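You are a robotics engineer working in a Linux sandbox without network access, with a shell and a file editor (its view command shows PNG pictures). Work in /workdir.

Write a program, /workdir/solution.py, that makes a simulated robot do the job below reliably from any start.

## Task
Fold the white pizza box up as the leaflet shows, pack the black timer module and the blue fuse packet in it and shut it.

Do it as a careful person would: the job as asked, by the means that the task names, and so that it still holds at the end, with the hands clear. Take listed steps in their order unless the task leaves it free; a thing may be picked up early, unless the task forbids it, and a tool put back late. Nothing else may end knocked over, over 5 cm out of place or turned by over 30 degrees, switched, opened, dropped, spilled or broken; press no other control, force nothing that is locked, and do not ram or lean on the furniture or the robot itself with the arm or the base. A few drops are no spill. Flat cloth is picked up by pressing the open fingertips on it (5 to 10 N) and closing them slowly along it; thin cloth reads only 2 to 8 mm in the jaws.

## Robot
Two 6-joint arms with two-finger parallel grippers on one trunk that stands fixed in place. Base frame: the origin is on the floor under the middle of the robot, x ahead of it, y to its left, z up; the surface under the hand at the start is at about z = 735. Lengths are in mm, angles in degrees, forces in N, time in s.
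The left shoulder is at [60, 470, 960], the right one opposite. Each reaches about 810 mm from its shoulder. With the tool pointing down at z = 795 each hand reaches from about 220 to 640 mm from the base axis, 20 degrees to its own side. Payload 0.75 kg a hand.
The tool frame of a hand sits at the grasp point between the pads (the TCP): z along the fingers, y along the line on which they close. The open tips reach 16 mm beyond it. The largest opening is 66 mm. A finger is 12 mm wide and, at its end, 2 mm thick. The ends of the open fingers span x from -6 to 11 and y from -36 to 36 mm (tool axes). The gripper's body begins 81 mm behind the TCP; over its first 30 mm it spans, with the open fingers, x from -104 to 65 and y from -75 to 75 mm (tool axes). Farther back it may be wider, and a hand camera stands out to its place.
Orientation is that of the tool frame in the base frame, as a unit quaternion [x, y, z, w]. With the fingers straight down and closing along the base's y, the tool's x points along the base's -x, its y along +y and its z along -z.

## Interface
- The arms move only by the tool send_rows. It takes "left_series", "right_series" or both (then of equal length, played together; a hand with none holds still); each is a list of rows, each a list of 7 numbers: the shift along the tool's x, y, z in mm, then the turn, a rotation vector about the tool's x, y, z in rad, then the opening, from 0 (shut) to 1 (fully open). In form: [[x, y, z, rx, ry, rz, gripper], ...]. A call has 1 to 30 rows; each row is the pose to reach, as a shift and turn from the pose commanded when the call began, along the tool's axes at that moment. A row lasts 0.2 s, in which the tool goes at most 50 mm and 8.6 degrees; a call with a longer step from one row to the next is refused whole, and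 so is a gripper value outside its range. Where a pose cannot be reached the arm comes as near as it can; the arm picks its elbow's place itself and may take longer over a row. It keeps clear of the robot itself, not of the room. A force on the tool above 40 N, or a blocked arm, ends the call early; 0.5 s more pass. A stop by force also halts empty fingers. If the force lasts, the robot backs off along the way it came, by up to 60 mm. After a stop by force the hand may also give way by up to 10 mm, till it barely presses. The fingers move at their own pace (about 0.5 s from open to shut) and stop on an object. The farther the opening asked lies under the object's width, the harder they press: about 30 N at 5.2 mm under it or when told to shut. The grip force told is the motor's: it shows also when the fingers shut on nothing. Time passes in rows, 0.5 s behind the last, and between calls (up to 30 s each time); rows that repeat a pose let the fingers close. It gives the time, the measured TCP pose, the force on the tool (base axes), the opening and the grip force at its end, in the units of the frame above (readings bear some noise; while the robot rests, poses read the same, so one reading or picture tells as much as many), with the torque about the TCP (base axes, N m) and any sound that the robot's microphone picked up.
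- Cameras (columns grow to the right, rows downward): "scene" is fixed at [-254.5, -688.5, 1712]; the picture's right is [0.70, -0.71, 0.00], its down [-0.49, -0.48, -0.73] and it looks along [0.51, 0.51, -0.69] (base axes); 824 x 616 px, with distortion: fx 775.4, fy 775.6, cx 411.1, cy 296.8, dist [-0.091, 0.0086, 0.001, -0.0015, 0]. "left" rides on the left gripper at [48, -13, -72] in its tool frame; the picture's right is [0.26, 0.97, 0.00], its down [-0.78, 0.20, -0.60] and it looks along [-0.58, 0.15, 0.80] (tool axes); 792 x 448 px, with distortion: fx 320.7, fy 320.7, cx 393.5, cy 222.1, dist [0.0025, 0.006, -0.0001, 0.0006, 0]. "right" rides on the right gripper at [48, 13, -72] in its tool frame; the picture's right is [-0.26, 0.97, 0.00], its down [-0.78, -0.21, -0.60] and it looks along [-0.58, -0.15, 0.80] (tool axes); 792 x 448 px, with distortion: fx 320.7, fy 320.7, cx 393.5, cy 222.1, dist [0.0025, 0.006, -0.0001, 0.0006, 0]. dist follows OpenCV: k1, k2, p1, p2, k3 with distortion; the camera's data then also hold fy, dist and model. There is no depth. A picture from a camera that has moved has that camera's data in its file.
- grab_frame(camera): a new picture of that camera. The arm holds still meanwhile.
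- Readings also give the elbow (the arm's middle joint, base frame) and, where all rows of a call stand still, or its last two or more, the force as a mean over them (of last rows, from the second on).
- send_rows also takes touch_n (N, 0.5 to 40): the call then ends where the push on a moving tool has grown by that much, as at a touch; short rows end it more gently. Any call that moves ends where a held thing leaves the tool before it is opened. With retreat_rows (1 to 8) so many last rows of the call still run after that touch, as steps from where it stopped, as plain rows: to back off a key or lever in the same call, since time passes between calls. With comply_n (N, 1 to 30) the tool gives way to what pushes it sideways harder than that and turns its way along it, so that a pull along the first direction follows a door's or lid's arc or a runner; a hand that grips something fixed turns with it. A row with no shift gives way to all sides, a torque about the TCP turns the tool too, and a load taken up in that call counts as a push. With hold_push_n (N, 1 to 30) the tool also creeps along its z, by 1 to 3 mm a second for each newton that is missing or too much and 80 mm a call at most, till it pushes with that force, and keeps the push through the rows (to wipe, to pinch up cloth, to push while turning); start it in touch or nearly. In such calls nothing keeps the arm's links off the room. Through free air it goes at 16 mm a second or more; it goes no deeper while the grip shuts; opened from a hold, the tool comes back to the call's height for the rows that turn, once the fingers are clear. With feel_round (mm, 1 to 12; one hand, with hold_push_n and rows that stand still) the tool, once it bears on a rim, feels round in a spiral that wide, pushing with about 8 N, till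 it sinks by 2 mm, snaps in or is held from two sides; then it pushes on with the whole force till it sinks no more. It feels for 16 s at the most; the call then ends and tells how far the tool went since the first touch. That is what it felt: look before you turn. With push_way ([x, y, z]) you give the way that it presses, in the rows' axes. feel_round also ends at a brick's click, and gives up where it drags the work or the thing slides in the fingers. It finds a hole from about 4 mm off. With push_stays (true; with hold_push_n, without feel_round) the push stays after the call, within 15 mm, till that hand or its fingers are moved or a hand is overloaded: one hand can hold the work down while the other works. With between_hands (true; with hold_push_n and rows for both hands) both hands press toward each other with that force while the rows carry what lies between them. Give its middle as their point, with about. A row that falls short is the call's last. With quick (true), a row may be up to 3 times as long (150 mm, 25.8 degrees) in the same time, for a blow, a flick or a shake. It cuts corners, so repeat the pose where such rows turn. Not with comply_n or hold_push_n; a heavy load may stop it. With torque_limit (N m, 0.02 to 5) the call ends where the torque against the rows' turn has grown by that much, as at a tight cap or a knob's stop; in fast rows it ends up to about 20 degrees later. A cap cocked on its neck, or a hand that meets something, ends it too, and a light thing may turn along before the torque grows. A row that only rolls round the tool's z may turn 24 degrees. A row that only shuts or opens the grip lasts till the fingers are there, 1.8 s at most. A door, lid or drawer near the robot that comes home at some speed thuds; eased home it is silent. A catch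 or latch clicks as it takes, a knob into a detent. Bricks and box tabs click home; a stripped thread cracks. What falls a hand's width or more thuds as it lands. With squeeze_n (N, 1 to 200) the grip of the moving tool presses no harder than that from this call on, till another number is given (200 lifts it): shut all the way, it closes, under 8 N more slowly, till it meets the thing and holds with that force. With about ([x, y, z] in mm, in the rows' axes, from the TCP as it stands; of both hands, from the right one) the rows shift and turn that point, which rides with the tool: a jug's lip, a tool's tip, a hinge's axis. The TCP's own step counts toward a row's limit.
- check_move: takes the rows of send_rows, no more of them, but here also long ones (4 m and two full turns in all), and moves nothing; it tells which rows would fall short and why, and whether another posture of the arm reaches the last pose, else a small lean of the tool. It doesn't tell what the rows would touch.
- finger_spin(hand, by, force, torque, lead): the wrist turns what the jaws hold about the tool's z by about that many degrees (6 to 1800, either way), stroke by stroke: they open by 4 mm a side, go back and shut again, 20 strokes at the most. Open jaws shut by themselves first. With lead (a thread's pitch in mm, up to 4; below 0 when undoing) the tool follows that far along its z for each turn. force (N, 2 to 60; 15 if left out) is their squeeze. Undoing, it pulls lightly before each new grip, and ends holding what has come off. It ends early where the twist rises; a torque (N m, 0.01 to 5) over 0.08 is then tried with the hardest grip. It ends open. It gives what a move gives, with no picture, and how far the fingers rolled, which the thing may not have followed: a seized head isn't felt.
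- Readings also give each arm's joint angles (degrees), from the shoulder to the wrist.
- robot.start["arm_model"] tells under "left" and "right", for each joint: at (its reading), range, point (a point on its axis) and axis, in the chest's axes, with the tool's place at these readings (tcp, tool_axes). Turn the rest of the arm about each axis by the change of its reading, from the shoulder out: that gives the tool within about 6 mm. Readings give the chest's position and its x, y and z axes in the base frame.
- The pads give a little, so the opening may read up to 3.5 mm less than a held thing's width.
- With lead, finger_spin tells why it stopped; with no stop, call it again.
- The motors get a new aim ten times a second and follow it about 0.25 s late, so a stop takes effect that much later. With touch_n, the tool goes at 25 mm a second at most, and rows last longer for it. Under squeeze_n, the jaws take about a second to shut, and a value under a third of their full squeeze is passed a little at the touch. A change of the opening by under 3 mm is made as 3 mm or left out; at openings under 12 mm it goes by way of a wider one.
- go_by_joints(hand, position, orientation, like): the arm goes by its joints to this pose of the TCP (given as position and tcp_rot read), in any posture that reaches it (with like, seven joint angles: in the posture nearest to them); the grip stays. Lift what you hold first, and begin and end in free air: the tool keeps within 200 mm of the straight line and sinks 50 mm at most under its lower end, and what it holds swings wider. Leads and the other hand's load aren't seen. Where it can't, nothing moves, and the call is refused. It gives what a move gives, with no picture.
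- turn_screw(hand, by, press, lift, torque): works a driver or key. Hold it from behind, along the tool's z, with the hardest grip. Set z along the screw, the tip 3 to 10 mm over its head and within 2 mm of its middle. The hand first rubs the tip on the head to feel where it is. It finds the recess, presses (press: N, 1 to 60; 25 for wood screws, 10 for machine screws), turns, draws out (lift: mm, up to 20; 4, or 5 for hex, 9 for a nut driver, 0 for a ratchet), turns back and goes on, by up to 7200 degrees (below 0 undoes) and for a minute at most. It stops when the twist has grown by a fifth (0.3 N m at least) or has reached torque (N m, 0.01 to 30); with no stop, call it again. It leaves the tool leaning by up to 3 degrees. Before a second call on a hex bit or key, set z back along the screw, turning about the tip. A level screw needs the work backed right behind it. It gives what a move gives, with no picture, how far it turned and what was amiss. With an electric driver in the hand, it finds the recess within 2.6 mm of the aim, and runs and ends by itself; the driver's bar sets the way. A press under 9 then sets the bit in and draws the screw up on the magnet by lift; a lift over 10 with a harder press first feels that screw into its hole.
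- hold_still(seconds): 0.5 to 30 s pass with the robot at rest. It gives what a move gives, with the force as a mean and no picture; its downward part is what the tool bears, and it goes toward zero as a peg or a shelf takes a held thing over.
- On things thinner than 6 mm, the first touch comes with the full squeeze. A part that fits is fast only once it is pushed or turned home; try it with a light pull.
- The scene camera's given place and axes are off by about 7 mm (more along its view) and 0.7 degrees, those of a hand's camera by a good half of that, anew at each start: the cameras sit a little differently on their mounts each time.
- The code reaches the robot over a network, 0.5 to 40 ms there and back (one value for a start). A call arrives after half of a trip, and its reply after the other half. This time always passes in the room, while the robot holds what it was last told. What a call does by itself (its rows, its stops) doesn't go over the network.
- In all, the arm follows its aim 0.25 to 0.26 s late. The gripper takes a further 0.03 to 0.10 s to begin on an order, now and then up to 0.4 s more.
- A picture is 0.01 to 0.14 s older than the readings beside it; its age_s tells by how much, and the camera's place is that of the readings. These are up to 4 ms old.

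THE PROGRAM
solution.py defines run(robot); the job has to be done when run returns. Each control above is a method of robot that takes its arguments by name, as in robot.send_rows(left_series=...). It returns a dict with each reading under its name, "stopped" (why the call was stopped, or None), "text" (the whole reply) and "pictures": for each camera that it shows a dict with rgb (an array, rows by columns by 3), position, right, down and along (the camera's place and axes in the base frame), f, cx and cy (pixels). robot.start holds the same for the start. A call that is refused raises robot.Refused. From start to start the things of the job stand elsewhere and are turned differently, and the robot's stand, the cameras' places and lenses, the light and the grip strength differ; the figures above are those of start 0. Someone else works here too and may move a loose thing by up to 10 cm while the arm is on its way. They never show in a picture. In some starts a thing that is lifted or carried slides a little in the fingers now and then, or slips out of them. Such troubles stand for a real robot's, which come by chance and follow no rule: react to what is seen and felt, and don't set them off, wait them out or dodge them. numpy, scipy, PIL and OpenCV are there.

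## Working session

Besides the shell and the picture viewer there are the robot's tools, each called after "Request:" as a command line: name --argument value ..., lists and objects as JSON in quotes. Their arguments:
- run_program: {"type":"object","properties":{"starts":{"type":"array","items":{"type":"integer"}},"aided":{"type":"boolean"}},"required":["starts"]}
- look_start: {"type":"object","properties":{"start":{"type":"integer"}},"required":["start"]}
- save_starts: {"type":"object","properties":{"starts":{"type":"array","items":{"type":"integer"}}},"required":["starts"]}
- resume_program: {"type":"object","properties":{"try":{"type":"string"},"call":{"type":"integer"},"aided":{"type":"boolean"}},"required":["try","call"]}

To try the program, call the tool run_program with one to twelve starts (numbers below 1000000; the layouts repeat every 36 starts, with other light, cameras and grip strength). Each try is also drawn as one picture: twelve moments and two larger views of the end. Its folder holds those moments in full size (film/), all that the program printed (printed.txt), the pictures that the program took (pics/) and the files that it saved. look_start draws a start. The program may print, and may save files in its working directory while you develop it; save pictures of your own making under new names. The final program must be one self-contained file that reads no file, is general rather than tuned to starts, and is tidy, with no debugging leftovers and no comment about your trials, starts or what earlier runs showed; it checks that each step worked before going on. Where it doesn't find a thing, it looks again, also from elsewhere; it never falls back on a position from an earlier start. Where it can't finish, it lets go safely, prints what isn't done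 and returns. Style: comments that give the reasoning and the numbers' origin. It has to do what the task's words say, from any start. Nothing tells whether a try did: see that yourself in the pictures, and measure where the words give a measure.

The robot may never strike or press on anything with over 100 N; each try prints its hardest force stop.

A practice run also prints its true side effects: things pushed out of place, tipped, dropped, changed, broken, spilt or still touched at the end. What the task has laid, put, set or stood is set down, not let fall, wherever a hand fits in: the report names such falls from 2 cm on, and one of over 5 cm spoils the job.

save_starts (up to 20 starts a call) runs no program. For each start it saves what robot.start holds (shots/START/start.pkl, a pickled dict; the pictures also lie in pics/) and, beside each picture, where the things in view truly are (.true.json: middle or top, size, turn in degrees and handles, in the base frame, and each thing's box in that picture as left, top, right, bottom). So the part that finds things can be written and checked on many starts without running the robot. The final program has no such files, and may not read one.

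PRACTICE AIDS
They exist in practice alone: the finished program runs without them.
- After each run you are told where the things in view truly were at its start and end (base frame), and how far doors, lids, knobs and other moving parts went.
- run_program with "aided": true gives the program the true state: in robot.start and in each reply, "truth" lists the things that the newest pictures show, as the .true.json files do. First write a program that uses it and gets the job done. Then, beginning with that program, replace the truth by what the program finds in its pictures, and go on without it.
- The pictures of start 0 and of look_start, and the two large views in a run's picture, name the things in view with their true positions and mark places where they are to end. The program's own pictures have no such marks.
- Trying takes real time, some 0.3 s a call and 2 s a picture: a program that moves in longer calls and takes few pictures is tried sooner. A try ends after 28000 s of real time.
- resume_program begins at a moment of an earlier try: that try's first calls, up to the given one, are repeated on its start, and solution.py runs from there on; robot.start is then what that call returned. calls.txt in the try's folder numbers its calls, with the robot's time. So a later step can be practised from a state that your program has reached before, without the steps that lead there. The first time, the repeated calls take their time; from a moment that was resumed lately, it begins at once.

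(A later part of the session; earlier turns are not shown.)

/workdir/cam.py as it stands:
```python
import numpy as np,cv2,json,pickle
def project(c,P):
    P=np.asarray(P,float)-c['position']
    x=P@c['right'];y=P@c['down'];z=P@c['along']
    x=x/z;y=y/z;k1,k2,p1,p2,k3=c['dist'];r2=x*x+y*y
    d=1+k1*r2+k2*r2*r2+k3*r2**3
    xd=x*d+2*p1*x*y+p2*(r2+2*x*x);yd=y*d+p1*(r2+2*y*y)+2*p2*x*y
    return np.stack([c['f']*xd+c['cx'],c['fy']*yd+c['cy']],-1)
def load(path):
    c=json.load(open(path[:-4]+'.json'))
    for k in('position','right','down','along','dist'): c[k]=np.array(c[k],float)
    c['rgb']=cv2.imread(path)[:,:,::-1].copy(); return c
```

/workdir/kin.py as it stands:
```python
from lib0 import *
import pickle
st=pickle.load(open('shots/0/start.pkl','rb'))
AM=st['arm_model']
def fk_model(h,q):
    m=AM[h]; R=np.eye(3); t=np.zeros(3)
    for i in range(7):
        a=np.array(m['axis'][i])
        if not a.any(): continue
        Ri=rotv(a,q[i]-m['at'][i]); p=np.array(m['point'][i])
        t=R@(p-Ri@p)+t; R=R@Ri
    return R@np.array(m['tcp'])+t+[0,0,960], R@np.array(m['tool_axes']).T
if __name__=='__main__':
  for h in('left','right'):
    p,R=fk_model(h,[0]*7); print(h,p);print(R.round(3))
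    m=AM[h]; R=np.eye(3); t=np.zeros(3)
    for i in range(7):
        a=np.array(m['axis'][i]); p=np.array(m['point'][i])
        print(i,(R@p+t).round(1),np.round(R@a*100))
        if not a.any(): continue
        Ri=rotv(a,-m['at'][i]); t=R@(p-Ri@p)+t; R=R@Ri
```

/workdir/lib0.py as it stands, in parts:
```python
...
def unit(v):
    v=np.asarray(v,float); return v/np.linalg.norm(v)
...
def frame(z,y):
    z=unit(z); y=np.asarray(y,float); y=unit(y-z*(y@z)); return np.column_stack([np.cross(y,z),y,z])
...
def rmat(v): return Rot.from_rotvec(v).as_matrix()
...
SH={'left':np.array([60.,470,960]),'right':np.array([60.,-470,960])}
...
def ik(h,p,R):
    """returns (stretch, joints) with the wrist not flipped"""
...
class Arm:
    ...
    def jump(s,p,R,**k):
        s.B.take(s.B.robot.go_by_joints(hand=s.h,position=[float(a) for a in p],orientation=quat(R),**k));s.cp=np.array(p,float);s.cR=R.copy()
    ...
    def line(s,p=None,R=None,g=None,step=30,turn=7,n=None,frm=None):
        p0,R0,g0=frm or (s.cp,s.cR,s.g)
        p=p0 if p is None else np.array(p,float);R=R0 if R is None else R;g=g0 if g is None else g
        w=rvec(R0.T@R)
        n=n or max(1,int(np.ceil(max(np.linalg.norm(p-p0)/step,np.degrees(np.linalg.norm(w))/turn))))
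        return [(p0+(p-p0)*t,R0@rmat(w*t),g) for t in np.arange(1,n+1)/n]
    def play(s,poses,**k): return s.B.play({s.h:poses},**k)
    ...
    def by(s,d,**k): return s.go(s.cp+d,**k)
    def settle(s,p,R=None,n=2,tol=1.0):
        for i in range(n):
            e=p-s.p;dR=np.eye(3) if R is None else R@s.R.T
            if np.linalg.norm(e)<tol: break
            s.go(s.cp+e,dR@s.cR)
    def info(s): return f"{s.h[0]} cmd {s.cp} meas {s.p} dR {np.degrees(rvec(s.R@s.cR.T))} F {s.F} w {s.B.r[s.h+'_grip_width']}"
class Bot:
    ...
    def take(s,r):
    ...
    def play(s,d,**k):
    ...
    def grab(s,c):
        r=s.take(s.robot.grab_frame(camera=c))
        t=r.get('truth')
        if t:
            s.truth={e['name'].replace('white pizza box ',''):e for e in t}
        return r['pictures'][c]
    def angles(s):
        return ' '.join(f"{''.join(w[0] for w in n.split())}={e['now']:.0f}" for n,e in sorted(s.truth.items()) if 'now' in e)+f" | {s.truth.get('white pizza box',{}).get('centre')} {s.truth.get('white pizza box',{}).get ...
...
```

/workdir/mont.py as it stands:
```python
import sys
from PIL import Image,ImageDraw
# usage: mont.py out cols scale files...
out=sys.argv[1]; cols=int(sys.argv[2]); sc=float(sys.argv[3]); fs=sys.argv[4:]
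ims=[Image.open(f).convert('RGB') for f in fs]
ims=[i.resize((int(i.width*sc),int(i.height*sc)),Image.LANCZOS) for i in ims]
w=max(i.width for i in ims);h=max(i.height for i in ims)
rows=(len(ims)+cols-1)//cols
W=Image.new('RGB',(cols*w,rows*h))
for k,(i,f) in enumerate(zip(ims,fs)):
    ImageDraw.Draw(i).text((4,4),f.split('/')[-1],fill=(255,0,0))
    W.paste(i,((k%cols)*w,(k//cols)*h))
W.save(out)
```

View /workdir/tmp/a.png

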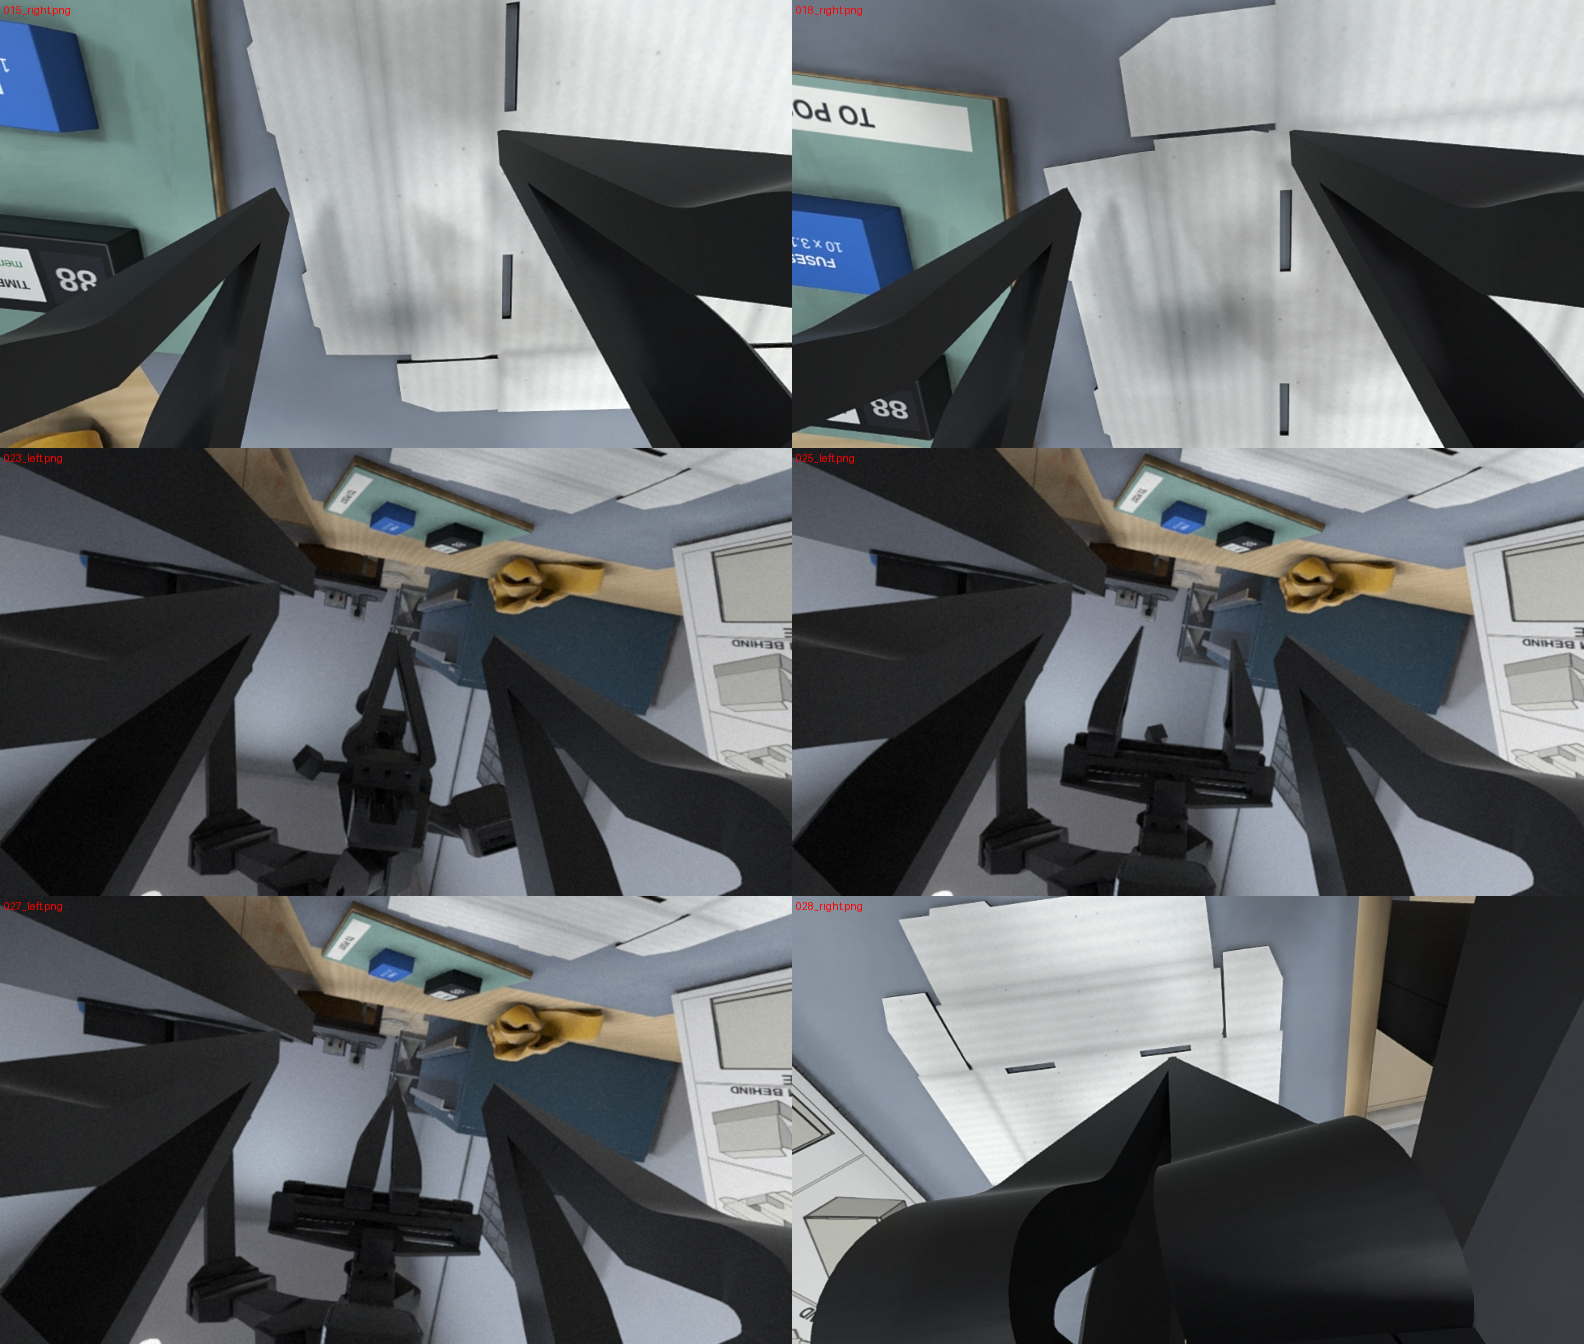

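```bash
cd /workdir; cat > fit0.py <<'EOF'
from lib0 import *
from cam import *
import glob
from scipy.ndimage import map_coordinates,gaussian_filter
# half outline (u>0) as chains, card on the left when walking
V=dict(a=(71,252),b=(82.4,217.7),c=(87,217.7),d=(87,210),e=(120.7,199),f=(120.7,151),g=(116,138),g2=(109,126.5),h=(100,117),i=(87,110),
 j=(90,104.6),k=(90,61.5),l=(94,58.2),m=(94,107),n=(124.5,107),o=(132,91.5),p=(133,58.2),q=(134.8,58.2),r=(134.8,-58.2),s=(133,-58.2),t=(132,-96),u=(124,-112.3),v=(94,-112.3),w=(94,-58.2),
 x=(92,-61.5),y=(92,-104.5),z=(88,-104.5),A=(86.5,-153.7),B=(68,-153.7),C=(67,-156.7),D=(34,-156.7),E=(33,-153.7),F=(32,-52.5),G=(68.5,-52.5),H=(68.5,-57),I=(32,-57),O=(0,252),P=(0,-153.7))
E=[('O','a'),('a','b'),('d','e'),('e','f'),('f','g'),('g','g2'),('g2','h'),('h','i'),('j','k'),('l','m'),('m','n'),('n','o'),('o','p'),('q','r'),('s','t'),('t','u'),('u','v'),('v','w'),('x','y'),('z','A'),('A','B'),('C','D'),('E','P'),('G','F'),('H','G'),('I','H'),('F','I'),('c','d'),('b','c'),('y','z')]
def samples(step=2.5):
    out=[]
    for k,(a,b) in enumerate(E):
        A,Bq=np.array(V[a],float),np.array(V[b],float);L=np.linalg.norm(Bq-A);d=(Bq-A)/L;n=np.array([-d[1],d[0]])
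        m=min(2,L/3)
        for t in np.linspace(m,L-m,max(2,int(L/step))):
            for s in(1,-1): out.append([*( (A+d*t)*[s,1]),*(n*[s,1]),k,t/L])
    return np.array(out)
S=samples()
def world(P,uv,z=738):
    c,s=np.cos(P[2]),np.sin(P[2])
    return np.stack([P[0]+c*uv[:,0]-s*uv[:,1],P[1]+s*uv[:,0]+c*uv[:,1],np.full(len(uv),z)],-1)
def moved(c,x):
    R=rmat(x[3:]);d=dict(c);d['position']=c['position']+x[:3]
    A=np.array([c['right'],c['down'],c['along']]);U,_,Vt=np.linalg.svd(A);A=U@Vt
    d['right'],d['down'],d['along']=A@R.T;return d
def find(c,g,P,rng,off=0):
    uv=S[:,:2]+S[:,2:4]*np.reshape(off,(-1,1))
    q=project(c,world(P,uv));q2=project(c,world(P,uv+S[:,2:4]*0.1));tq=project(c,world(P,uv+S[:,[3,2]]*[-.1,.1]))-q
    n=np.stack([tq[:,1],-tq[:,0]],-1);n/=np.linalg.norm(n,axis=1)[:,None];n*=np.sign(((q2-q)*n).sum(1))[:,None]
    t=np.arange(-rng-2,rng+2.01,0.25);pts=q[:,None]+n[:,None]*t[None,:,None]
    pr=map_coordinates(g,[pts[...,1],pts[...,0]],order=1,cval=np.nan)
    gr=pr[:,:-8]-pr[:,8:];tt=t[4:-4]
    ok=np.isfinite(gr).all(1);gr=np.nan_to_num(gr)
    sc=gr*(pr[:,:-8]>130)
    k=np.nan_to_num(sc).argmax(1);i=np.arange(len(k))
    ok&=(sc[i,k]>25)&(k>0)&(k<len(tt)-1)
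    far=pr[i,np.minimum(k+8+12,len(t)-1)]
    fing=map_coordinates(gaussian_filter((g<45)*1.,3),[q[:,1],q[:,0]],order=1)>0.35
    ok&=~fing
    ok&=((world(P,uv)-c['position'])@c['along'])>30
    return ok,q+n*tt[k][:,None],n
P=np.load('true_poses.npy')[0]
if __name__=='__main__':
  files=[f for f in sorted(glob.glob('runs/005_start0/pics/*.png')) if 3<=int(f.split('/')[-1][:3])<=18]+[f'runs/004_start0/pics/0{k}_left.png' for k in('05','08','10')]+['runs/005_start0/pics/028_right.png']
  cams=[load(f) for f in files];G=[gaussian_filter(c['rgb'].astype(float).mean(2),0.5) for c in cams]
  xs=[np.zeros(6) for c in cams]
  for ci,(c,g) in enumerate(zip(cams,G)):
    for rng in(25,20,14,8,5,3):
        ok,m,n=find(moved(c,xs[ci]),g,P,rng)
        f=lambda x:np.r_[((project(moved(c,x),world(P,S[ok,:2]))-m[ok])*n[ok]).sum(1),x[:3]/10,x[3:]*10]
        r=least_squares(f,xs[ci],loss='cauchy',f_scale=rng/4,x_scale=[1,1,1,.005,.005,.005]);xs[ci]=r.x
    print(files[ci][-14:],ok.sum(),xs[ci][:3],np.degrees(xs[ci][3:]),np.median(abs(r.fun)).round(2))
  ek=S[:,4].astype(int);off=np.zeros((len(E),2))
  offs=lambda o:o[ek,0]*(1-S[:,5])+o[ek,1]*S[:,5]
  for it in range(3):
    M=[find(moved(c,x),g,P,3,offs(off)) for c,x,g in zip(cams,xs,G)]
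    def f(z):
        o=z[:2*len(E)].reshape(-1,2);uv=S[:,:2]+S[:,2:4]*offs(o)[:,None];W=world(P,uv);res=[o.ravel()*0.3]
        for i,(c,(ok,m,n)) in enumerate(zip(cams,M)):
            res.append(((project(moved(c,z[2*len(E)+6*i:][:6]),W[ok])-m[ok])*n[ok]).sum(1))
        return np.concatenate(res)
    r=least_squares(f,np.r_[off.ravel(),np.ravel(xs)],loss='soft_l1',f_scale=0.4,x_scale='jac',max_nfev=12)
    off=r.x[:2*len(E)].reshape(-1,2);xs=r.x[2*len(E):].reshape(-1,6);print('res',np.median(abs(r.fun)))
  for (a,b),o in zip(E,off):
    A,Bq=np.array(V[a],float),np.array(V[b],float);d=unit(Bq-A);n=np.array([-d[1],d[0]]);print(a,b,A+n*o[0],Bq+n*o[1])
  ims=[]
  for fn,c,x in zip(files,cams,xs):
    print(fn[-14:],x[:3],np.degrees(x[3:]))
  pickle.dump((files,xs),open('tmp/fit0.pkl','wb'))
  def rect(i,u0,u1,v0,v1,k=6):
    u,v=np.meshgrid(np.arange(u0,u1,1/k),np.arange(v1,v0,-1/k));q=project(moved(cams[i],xs[i]),world(P,np.c_[u.ravel(),v.ravel()])).astype(np.float32).reshape(*u.shape,2)
    im=cv2.remap(cams[i]['rgb'],q[...,0],q[...,1],cv2.INTER_CUBIC)
    for s in S[:,:2]+S[:,2:4]*offs(off)[:,None]: cv2.circle(im,(int((s[0]-u0)*k),int((v1-s[1])*k)),1,(255,0,0),-1)
    return im
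  cv2.imwrite('tmp/a.png',np.hstack([rect(2,-145,-45,100,260),rect(3,-145,-45,20,180),rect(6,-145,-25,-170,-10)])[:,:,::-1])
EOF
python3 fit0.py
```

```text
s/003_left.png 223 [-7.8 -1.5 -8.9] [ 1.2 -4.3 -3.1] 0.34
s/005_left.png 156 [-4.3 -3.7 -5.4] [ 2.1 -2.8 -3.7] 0.27
s/007_left.png 158 [-7.   4.  -6.8] [-0.6 -4.4 -5.1] 0.29
s/010_left.png 184 [-5.4 -0.9 -7.7] [ 0.6 -3.5 -3.7] 0.73
/013_right.png 286 [-0.7  0.2 -1.6] [1.5 0.6 1.9] 0.41
/015_right.png 248 [-2.6  0.  -2.2] [1.7 0.1 1.7] 0.29
/018_right.png 189 [ 1.9  4.2 -3.2] [0.1 0.7 1.6] 0.37
s/005_left.png 339 [-4.4 -3.1 -7.4] [ 1.  -4.  -3.6] 0.52
s/008_left.png 433 [-6.7 -1.9 -9.4] [ 0.5 -4.2 -2.8] 0.51
s/010_left.png 326 [-5.9 -1.3 -9.3] [ 0.9 -3.9 -3.5] 0.63
/028_right.png 317 [ 1.2 -1.  -6.4] [1.6 1.  2.2] 0.49
res 0.2231085434070138
res 0.1653085694631133
res 0.2069736824006242
O a [  0.  252.2] [ 71.  252.3]
a b [ 70.7 251.9] [ 82.3 217.7]
d e [ 87.3 211. ] [120.3 197.9]
e f [121.9 199. ] [121.9 151. ]
f g [122.4 150.4] [116.3 137.9]
g g2 [116.3 137.8] [109.2 126.4]
g2 h [109.4 126.2] [100.6 116.5]
h i [100.6 115.8] [ 87.1 109.8]
j k [ 91.5 104.6] [91.4 61.5]
l m [94.4 58.2] [ 94.6 107. ]
m n [ 94.  108.5] [124.5 108.3]
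n o [123.4 106.5] [131.  91.]
o p [132.4  91.5] [132.3  58.2]
q r [134.3  58.2] [134.2 -58.2]
s t [132.2 -58.2] [132.2 -96. ]
t u [131.5 -95.7] [ 123.3 -111.9]
u v [ 124.  -114.1] [  94.  -114.1]
v w [  94.5 -112.3] [ 94.4 -58.2]
x y [ 92.6 -61.5] [  92.9 -104.5]
z A [  88.9 -104.5] [  85.4 -153.7]
A B [  86.5 -152.3] [  68.  -152.3]
C D [  67.  -155.3] [  34.  -155.3]
E P [  33.  -152.3] [   0.  -152.3]
G F [ 68.5 -52.8] [ 32.  -52.8]
H G [ 68.2 -57. ] [ 68.8 -52.5]
I H [ 32.  -57.5] [ 68.5 -57.4]
F I [ 31.8 -52.5] [ 31.9 -57. ]
c d [ 88.  217.7] [ 87.9 210. ]
b c [ 82.4 217.7] [ 87.  217.7]
y z [  92.  -105.5] [  88.  -105.5]
s/003_left.png [-7.3 -2.8 -8.6] [ 1.4 -4.2 -3.2]
s/005_left.png [-6.2 -1.5 -6.9] [ 1.6 -3.5 -4. ]
s/007_left.png [-6.4 -0.  -7. ] [ 1.1 -3.5 -4.6]
s/010_left.png [-7.1 -1.2 -8.9] [ 0.8 -4.  -3.9]
/013_right.png [ 0.6 -0.6 -4.5] [1.6 0.4 1.9]
/015_right.png [ 0.5 -0.1 -4.6] [1.7 0.2 1.6]
/018_right.png [ 0.6 -0.  -4.4] [1.8 0.3 1.6]
s/005_left.png [-6.1 -3.7 -7.3] [ 1.1 -4.2 -3.6]
s/008_left.png [ -7.6  -3.4 -10. ] [ 0.8 -4.4 -2.8]
s/010_left.png [-7.3 -2.5 -9.1] [ 1.1 -4.1 -3.4]
/028_right.png [ 0.8  1.4 -5.8] [0.9 1.  1.9]
```

View /workdir/tmp/a.png

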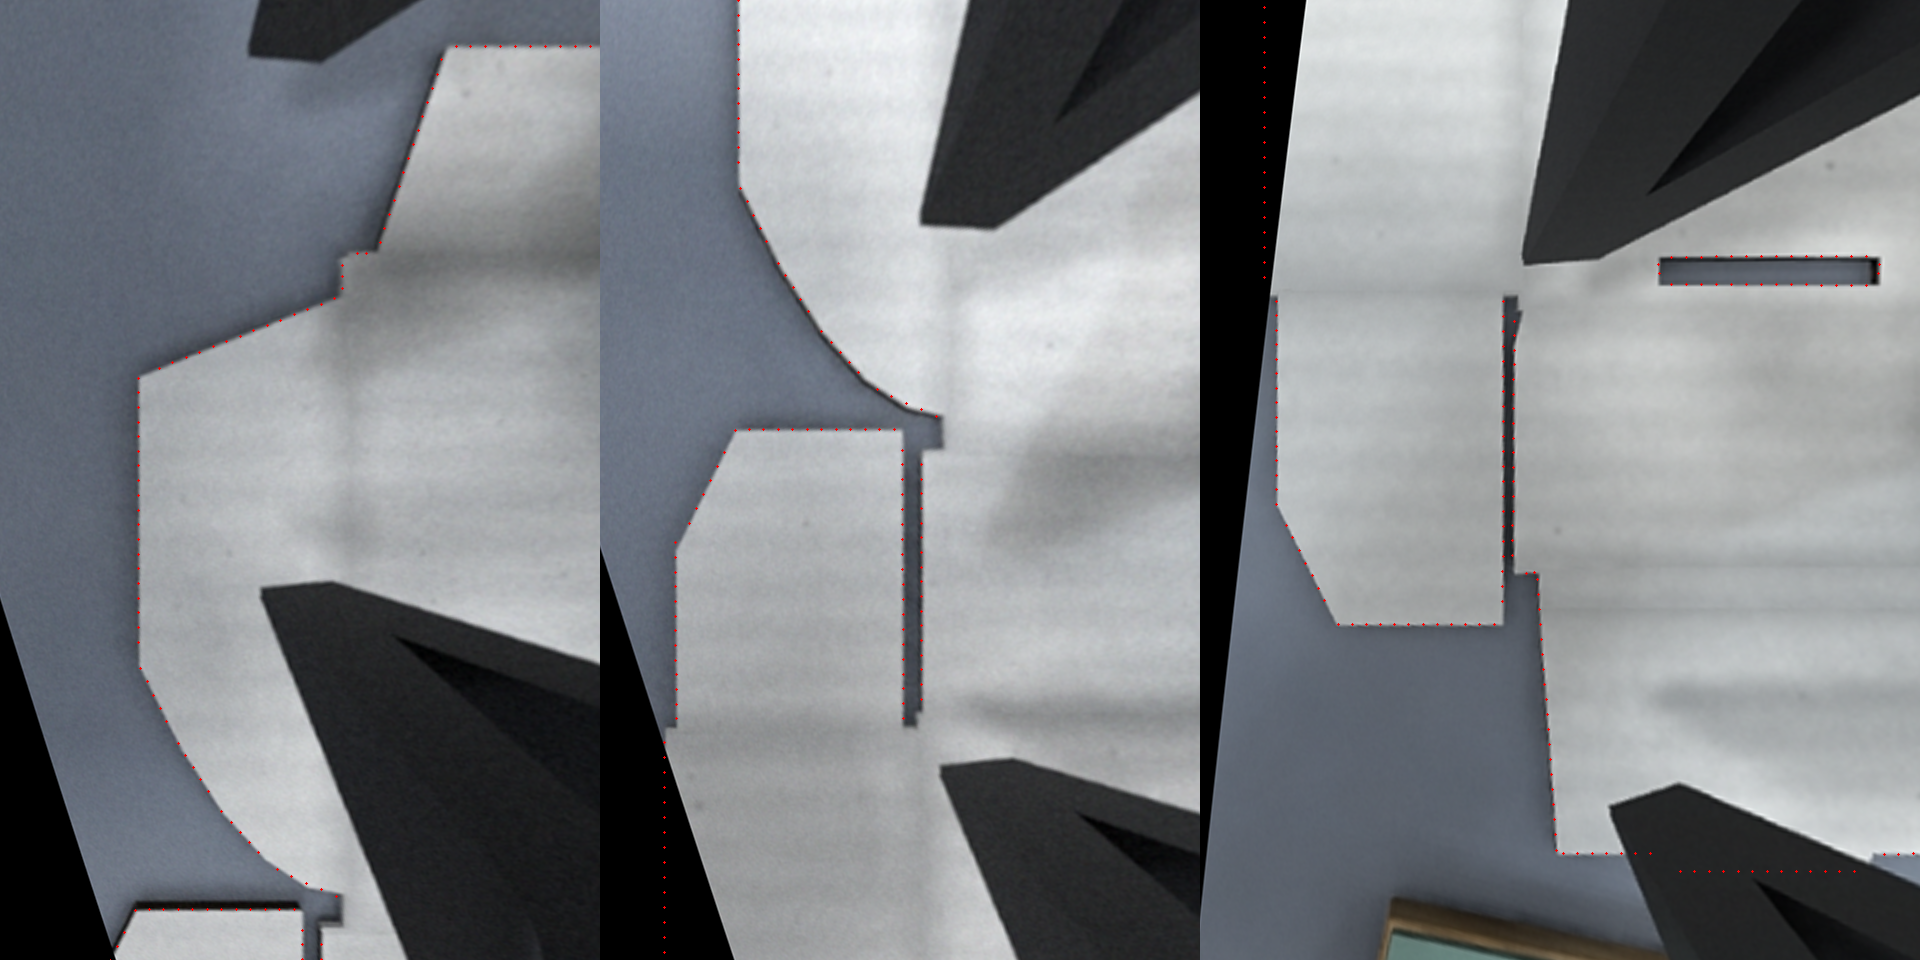

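```bash
cd /workdir; cat > exp.py <<'EOF'
BP=(403.2,-39.8,np.radians(-6.4))
U=np.array([np.cos(BP[2]),np.sin(BP[2]),0]);Vv=np.cross(Z,U)
def W(u,v,h): return np.array([BP[0],BP[1],735.])+U*u+Vv*v+Z*h
def tcp(tip,R,off=(2.5,0,16)): return tip-R@np.array(off)
def run(robot):
    B=Bot(robot);L,R=B.L,B.Rt
    B.play({'left':L.line(g=0,n=3),'right':R.line(g=0,n=3)})
    RL=frame(-Z*np.cos(.6)-Vv*np.sin(.6),Vv)
    L.jump(tcp(W(-30,275,40),RL),RL)
    d=unit(W(-30,140,0)-SH['right']);d[2]=0;d=unit(d)
    RR=frame(-Z*np.cos(.6)+d*np.sin(.6),np.cross(Z,d))
    print(ik('right',tcp(W(-30,140,0),RR),RR))
    R.jump(tcp(W(-30,140,40),RR),RR)
    print(R.info())
    for i in range(14):
        R.by(-Z*3.5);print(R.info())
    B.grab('scene')
    L.settle(tcp(W(-30,270,25),RL),RL);print(L.info())
    for i in range(10):
        L.by(-Z*3);print(L.info())
    B.grab('left')
    for i in range(8):
        L.by(-Vv*3);print(L.info())
    B.grab('left');print(B.angles())
    for i in range(6):
        L.by(-Vv*1+Z*3);print(L.info());B.grab('left');print(B.angles())
EOF
cat lib0.py exp.py > solution.py; python3 -c "
import numpy as np;print(np.load('true_poses.npy')[0]*[1,1,57.3])"
```

```text
[403.35544852 -39.57265101  -6.49069722]
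```

Request:
run_program --starts '[0]' --aided true

```text
start 0: the program ran to its end; ended at 35 s after 52 calls; force stops 1, the hardest at 40 N; side effects: ship box lid is still touched; picture: runs/006_start0/film.png
truly, at the start (base frame, mm): white pizza box middle [403.0, -40.0, 736.0], turned -6.0 degrees; black timer module middle [387.0, -299.0, 752.0], turned -108.0 degrees; white pizza box inside top [403.0, -38.0, 738.0], turned -6.0 degrees; white pizza box left back ear middle [300.0, 55.0, 736.0], turned to 0.0 degrees (shut 90.0, open 0.0); white pizza box back wall middle [413.0, 43.0, 736.0], turned to -0.0 degrees (shut 90.0, open 0.0); white pizza box left lid wing middle [320.0, 135.0, 736.0], turned to 0.0 degrees (shut 90.0, open 0.0); white pizza box left side middle [291.0, -27.0, 736.0], turned to 0.0 degrees (shut 90.0, open 0.0); white pizza box lid middle [421.0, 121.0, 736.0], turned to -0.0 degrees (shut 90.0, open 0.0); small goods board middle [345.0, -284.0, 739.0], turned -108.0 degrees; white pizza box lid flap middle [430.0, 194.0, 736.0], turned to 0.0 degrees (shut 90.0, open 0.0); white pizza box left front ear middle [281.0, -112.0, 736.0], turned to -0.0 degrees (shut 90.0, open 0.0); white pizza box front wall middle [394.0, -122.0, 736.0], turned to -0.0 degrees (shut 90.0, open 0.0); white pizza box right back ear middle [525.0, 30.0, 736.0], turned to 0.0 degrees (shut 90.0, open 0.0); yellow towel middle [559.0, -437.0, 759.0], its own corners [[577.0, -353.0, 738.0], [633.0, -443.0, 740.0], [591.0, -587.0, 748.0], [582.0, -372.0, 775.0]], 24% lying open; white pizza box right lid wing middle [524.0, 112.0, 736.0], turned to 0.0 degrees (shut 90.0, open 0.0); white pizza box right side middle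 [516.0, -52.0, 736.0], turned to 0.0 degrees (shut 90.0, open 0.0)
truly, at the end (base frame, mm): white pizza box middle [413.0, -36.0, 737.0], turned -6.0 degrees; black timer module middle [387.0, -299.0, 752.0], turned -108.0 degrees; blue fuse packet middle [311.0, -273.0, 752.0], turned -108.0 degrees; white pizza box lid middle [429.0, 124.0, 736.0], turned to 0.0 degrees (shut 90.0, open 0.0); white pizza box lid flap middle [436.0, 197.0, 736.0], turned to -0.0 degrees (shut 90.0, open 0.0); white pizza box back wall middle [421.0, 46.0, 737.0], turned to -0.0 degrees (shut 90.0, open 0.0); white pizza box left lid wing middle [327.0, 137.0, 737.0], turned to 0.1 degrees (shut 90.0, open 0.0); white pizza box left back ear middle [309.0, 57.0, 737.0], turned to 0.0 degrees (shut 90.0, open 0.0); white pizza box right lid wing middle [531.0, 116.0, 737.0], turned to 0.1 degrees (shut 90.0, open 0.0); white pizza box left side middle [300.0, -25.0, 737.0], turned to 0.0 degrees (shut 90.0, open 0.0); white pizza box right back ear middle [533.0, 34.0, 737.0], turned to 0.0 degrees (shut 90.0, open 0.0); white pizza box right side middle [525.0, -48.0, 737.0], turned to 0.0 degrees (shut 90.0, open 0.0); white pizza box front wall middle [404.0, -119.0, 737.0], turned to 0.0 degrees (shut 90.0, open 0.0); white pizza box left front ear middle [292.0, -110.0, 737.0], turned to 0.0 degrees (shut 90.0, open 0.0); white pizza box wall top middle [402.0, -144.0, 737.0], turned to -0.0 degrees (shut 90.0, open 0.0); white pizza box right front ear middle [516.0, -133.0, 737.0], turned to 0.0 degrees (shut 90.0, open 0.0)
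truly, parts that move: white pizza box left back ear turns from 90 (shut) to 0 (open) degrees: 0 at the start, 0 to 0 on the way, 0 at the end; white pizza box back wall turns from 90 (shut) to 0 (open) degrees: -0 at the start, -0 to -0 on the way, -0 at the end; white pizza box left lid wing turns from 90 (shut) to 0 (open) degrees: 0 at the start, 0 to 0.1 on the way, 0.1 at the end; white pizza box left side turns from 90 (shut) to 0 (open) degrees: 0 at the start, 0 to 0 on the way, 0 at the end; white pizza box lid turns from 90 (shut) to 0 (open) degrees: -0 at the start, -0 to -0 on the way, 0 at the end; white pizza box lid flap turns from 90 (shut) to 0 (open) degrees: 0 at the start, 0 to 0 on the way, -0 at the end; white pizza box left front ear turns from 90 (shut) to 0 (open) degrees: -0 at the start, -0 to -0 on the way, 0 at the end; white pizza box front wall turns from 90 (shut) to 0 (open) degrees: -0 at the start, -0 to -0 on the way, 0 at the end
1.4 236.8 754.4] meas [406.1 240.5 756.3] dR [-0.1  1.3  0.3] F [-9.8  8.7 19.7] w 0.0
l cmd [411.4 236.8 751.4] meas [406.3 240.4 756.1] dR [-0.4  1.2  0.1] F [-11.8  11.5  26.1] w 0.0
l cmd [411.4 236.8 748.4] meas [406.4 240.5 756.1] dR [-0.6  1.1  0. ] F [-15.   13.4  32.2] w 0.0
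l cmd [411.  233.8 748.4] meas [406.4 240.5 756.1] dR [-0.7  1.1  0. ] F [-16.3  16.1  32.8] w 0.0
  [stopped] stopped in row 1 (left hand): the force on the tool passed its limit at 40 N (the readings are from after the stop); the commanded pose is now the measured one
l cmd [406.9 238.3 758.7] meas [406.9 238.3 758.7] dR [0. 0. 0.] F [-0.6  0.4  0.7] w 0.0
l cmd [406.6 235.3 758.7] meas [407.4 238.7 758.4] dR [ 0.1 -0.1  0. ] F [-1.5  0.3  0.8] w 0.0
l cmd [406.2 232.3 758.7] meas [407.2 238.1 758.3] dR [0.1 0.1 0.2] F [-1.4  2.1  2.7] w 0.0
l cmd [405.9 229.4 758.7] meas [407.3 238.  758.3] dR [0.3 0.1 0.4] F [-2.7  4.3  5.9] w 0.0
l cmd [405.6 226.4 758.7] meas [407.5 236.9 758. ] dR [0.3 0.2 0.8] F [-0.9  4.9  6. ] w 0.0
l cmd [405.2 223.4 758.7] meas [407.2 233.9 758.5] dR [0.3 0.2 0.9] F [-1.5  3.6  4.5] w 0.0
l cmd [404.9 220.4 758.7] meas [406.7 229.5 759. ] dR [ 0.2 -0.   0.7] F [-1.9  3.4  4.1] w 0.0
bw=-0 fw=0 lbe=0 lfe=0 llw=0 ls=0 l=0 lf=-0 rbe=0 rfe=0 rlw=0 rs=0 wt=-0 | [412.0, -34.0, 737.0] -7.0 t0
l cmd [404.8 219.4 761.7] meas [406.2 228.5 759.1] dR [0.3 0.3 0.9] F [-0.7  3.9  2.4] w 0.1
bw=-0 fw=0 lbe=0 lfe=0 llw=0 ls=0 l=0 lf=-0 rbe=0 rfe=0 rlw=0 rs=0 wt=-0 | [412.0, -35.0, 737.0] -6.0 t0
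l cmd [404.7 218.4 764.7] meas [405.2 227.9 758.7] dR [0.5 0.6 1.1] F [0.4 2.  0.4] w 0.1
bw=-0 fw=0 lbe=0 lfe=0 llw=0 ls=0 l=0 lf=-0 rbe=0 rfe=0 rlw=0 rs=0 wt=-0 | [412.0, -36.0, 737.0] -6.0 t0
l cmd [404.6 217.4 767.7] meas [403.5 226.4 759.4] dR [0.7 0.9 0.8] F [ 0.   1.1 -1.5] w 0.1
bw=-0 fw=0 lbe=0 lfe=0 llw=0 ls=0 l=0 lf=-0 rbe=0 rfe=0 rlw=0 rs=0 wt=-0 | [412.0, -36.0, 737.0] -6.0 t0
l cmd [404.4 216.4 770.7] meas [400.5 222.7 760.7] dR [0.7 1.3 0.3] F [-0.3 -1.1 -2.2] w 0.0
bw=-0 fw=0 lbe=0 lfe=0 llw=0 ls=0 l=0 lf=-0 rbe=0 rfe=0 rlw=0 rs=0 wt=-0 | [413.0, -36.0, 737.0] -6.0 t0
l cmd [404.3 215.4 773.7] meas [401.1 222.1 764.2] dR [0.7 1.  0.3] F [ 2.   0.1 -3.2] w 0.0
bw=-0 fw=0 lbe=0 lfe=0 llw=0 ls=0 l=0 lf=-0 rbe=0 rfe=0 rlw=0 rs=0 wt=-0 | [413.0, -36.0, 737.0] -6.0 t0
l cmd [404.2 214.4 776.7] meas [401.3 220.6 767.9] dR [0.7 0.9 0.4] F [ 0.  -0.8 -2.4] w 0.0
bw=-0 fw=0 lbe=0 lfe=0 llw=0 ls=0 l=0 lf=-0 rbe=0 rfe=0 rlw=0 rs=0 wt=-0 | [413.0, -36.0, 737.0] -6.0 t0
```

```bash
cd /workdir; head -26 runs/006_start0/printed.txt | cut -c1-150; python3 mont.py tmp/a.png 2 0.9 $(ls runs/006_start0/pics/*.png | sed -n '4,6p;12p')
```

```text
(np.float64(542.4427000848982), array([60.1, 57.4,  0. , 64.1, -0. , 24.1,  0. ]))
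r cmd [385.5  96.6 789.6] meas [379.7  90.3 776.1] dR [-1.8  1.2 -0. ] F [-4.2 -4.5  1.1] w 0.0
r cmd [385.5  96.6 786.1] meas [379.9  91.4 774.2] dR [-1.3  1.  -0. ] F [-1.6 -2.8  0.9] w 0.0
r cmd [385.5  96.6 782.6] meas [379.7  91.1 769.2] dR [-1.5  1.1  0.1] F [-2.5 -3.2  1.4] w 0.0
r cmd [385.5  96.6 779.1] meas [379.9  91.5 768.1] dR [-1.3  1.   0. ] F [-1.2 -2.3  1.7] w 0.0
r cmd [385.5  96.6 775.6] meas [379.3  90.7 762.5] dR [-1.5  1.1  0.1] F [-3.1 -3.8  1.2] w 0.0
r cmd [385.5  96.6 772.1] meas [379.6  90.6 758.6] dR [-1.5  1.1  0.1] F [-2.8 -4.7  1. ] w 0.0
r cmd [385.5  96.6 768.6] meas [379.7  90.8 755.7] dR [-1.5  1.1  0.1] F [-3.3 -4.1  3. ] w 0.0
r cmd [385.5  96.6 765.1] meas [380.5  92.3 755.6] dR [-1.1  0.9  0. ] F [-2.2 -4.2  3.6] w 0.0
r cmd [385.5  96.6 761.6] meas [381.3  93.7 755.7] dR [-0.8  0.8  0.1] F [-2.7 -5.7  4.8] w 0.0
r cmd [385.5  96.6 758.1] meas [381.7  94.6 755.5] dR [-0.5  0.5  0.1] F [-2.8 -5.4  7.9] w 0.0
r cmd [385.5  96.6 754.6] meas [382.5  96.  755.4] dR [-0.1  0.3  0.1] F [-4.4 -6.   9.1] w 0.0
r cmd [385.5  96.6 751.1] meas [383.4  97.2 755.2] dR [ 0.2  0.1 -0. ] F [-5.3 -6.3 12.3] w 0.0
r cmd [385.5  96.6 747.6] meas [384.2  98.6 755.1] dR [ 0.7 -0.   0.1] F [-3.8 -7.4 14.1] w 0.0
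r cmd [385.5  96.6 744.1] meas [385.4 100.4 755.1] dR [ 0.9 -0.2  0. ] F [-4.9 -8.3 15.8] w 0.0
r cmd [385.5  96.6 740.6] meas [386.3 102.3 755.2] dR [ 1.4 -0.5  0.1] F [-5.8 -8.3 17.5] w 0.0
l cmd [411.4 236.8 778.4] meas [406.7 240.3 773.8] dR [0.5 1.  0.4] F [-3.   1.1  0.8] w 0.0
l cmd [411.4 236.8 775.4] meas [405.8 240.3 770.8] dR [0.5 1.3 0.4] F [-1.1  1.3  1.9] w 0.0
l cmd [411.4 236.8 772.4] meas [405.6 240.3 767.4] dR [0.4 1.2 0.3] F [-2.4  1.7  1.7] w 0.0
l cmd [411.4 236.8 769.4] meas [405.6 240.5 764.6] dR [0.5 1.4 0.4] F [-2.8  1.   1.8] w 0.0
l cmd [411.4 236.8 766.4] meas [405.5 240.4 761.9] dR [0.5 1.4 0.5] F [-2.3  1.5  2.1] w 0.0
l cmd [411.4 236.8 763.4] meas [405.4 240.3 759. ] dR [0.4 1.2 0.3] F [-2.9  0.8  1.5] w 0.0
l cmd [411.4 236.8 760.4] meas [405.7 240.4 756.5] dR [0.4 1.2 0.3] F [-4.   3.9  5.1] w 0.0
l cmd [411.4 236.8 757.4] meas [405.9 240.4 756.4] dR [0.2 1.1 0.3] F [-6.5  5.6 12.5] w 0.0
l cmd [411.4 236.8 754.4] meas [406.1 240.5 756.3] dR [-0.1  1.3  0.3] F [-9.8  8.7 19.7] w 0.0
l cmd [411.4 236.8 751.4] meas [406.3 240.4 756.1] dR [-0.4  1.2  0.1] F [-11.8  11.5  26.1] w 0.0
```

View /workdir/tmp/a.png

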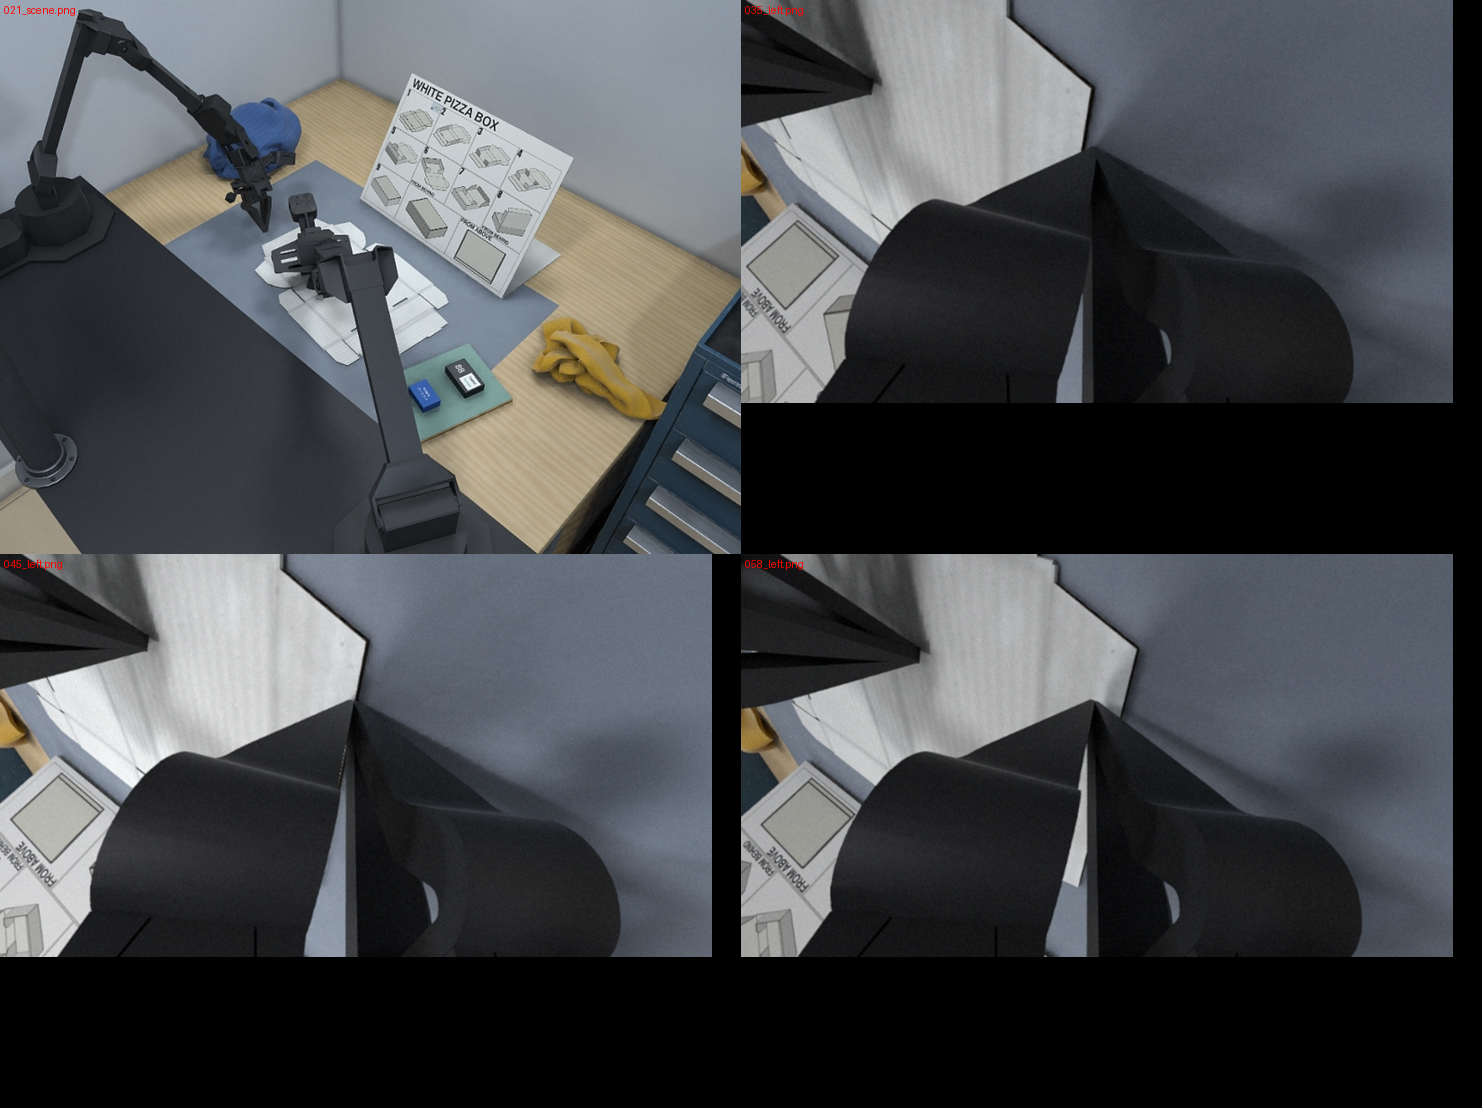

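```bash
cd /workdir; cat >> lib0.py <<'EOF'
import builtins,traceback
_LOG=[];_REC=[]
def print(*a): _LOG.append(' '.join(str(x) for x in a))
_play0=Bot.play;_jump0=Arm.jump
def _rec(B,kind): _REC.append(dict(n=B.n,kind=kind,r={k:v for k,v in B.r.items() if k not in('pictures','text','truth','arm_model')},cmd={h:(a.cp.copy(),a.cR.copy(),a.g) for h,a in B.arm.items()}))
def _play(s,d,**k):
    r=_play0(s,d,**k);_rec(s,tuple(d));return r
def _jump(s,p,R,**k):
    _jump0(s,p,R,**k);_rec(s.B,('jump',s.h))
Bot.play=_play;Arm.jump=_jump
_grab0=Bot.grab
def _grab(s,c):
    p=_grab0(s,c);_rec(s,('grab',c));return p
Bot.grab=_grab
def run(robot):
    try: main(robot)
    except Exception: print(traceback.format_exc());builtins.print(traceback.format_exc()[-600:])
    open('log.txt','w').write('\n'.join(_LOG)+'\n');pickle.dump(_REC,open('rec.pkl','wb'))
EOF
sed -i 's/^from lib0 import \*/from lib0 import *\nfrom builtins import print/' fit0.py kin.py
cat > exp.py <<'EOF'
BP=[403.3,-39.6,np.radians(-6.5)]
U=np.array([np.cos(BP[2]),np.sin(BP[2]),0]);Vv=np.cross(Z,U)
def W(u,v,h): return np.array([BP[0],BP[1],735.])+U*u+Vv*v+Z*h
def tcp(tip,R,off=(2.5,0,16)): return tip-R@np.array(off)
def land(A,step=3,extra=0):
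    z=A.p[2];k=0
    for i in range(25):
        A.by(-Z*step)
        k=k+1 if z-A.p[2]<0.25*step else 0
        z=A.p[2]
        if k>=2: break
    if extra: A.by(-Z*extra)
    print('landed',A.info())
def main(robot):
    B=Bot(robot);L,R=B.L,B.Rt
    B.play({'right':R.line(g=0,n=3)})
    t=np.radians(45)
    RL=frame(-Z*np.cos(t)-Vv*np.sin(t),Vv);off=np.array([2.5,33,16])
    L.jump(tcp(W(-30,275,40),RL,off),RL)
    d=unit(W(-30,120,0)-SH['right']);d[2]=0;d=unit(d)
    RR=frame(-Z*np.cos(.6)+d*np.sin(.6),np.cross(Z,d))
    R.jump(tcp(W(-30,120,40),RR),RR)
    land(R,3.5)
    R.by(-Z*10-d*8);print(R.info())
    L.settle(tcp(W(-30,268,20),RL,off),RL);print(L.info())
    land(L,2)
    L.by(Z*2.5)
    B.grab('left');print(B.angles())
    for i in range(9):
        L.by(-Vv*3);print(L.info())
    B.grab('left');print(B.angles())
    for i in range(8):
        L.by(-Vv*1+Z*3);print(L.info());B.grab('left');print(B.angles())
    for i in range(12):
        L.by(-Vv*5+Z*1);print(L.info());B.grab('left');print(B.angles())
    L.by(Vv*30+Z*30);B.grab('left');print(B.angles())
    B.take(robot.hold_still(seconds=10));B.grab('left');print(B.angles())
EOF
cat lib0.py exp.py > solution.py
```

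```text
(no output)
```

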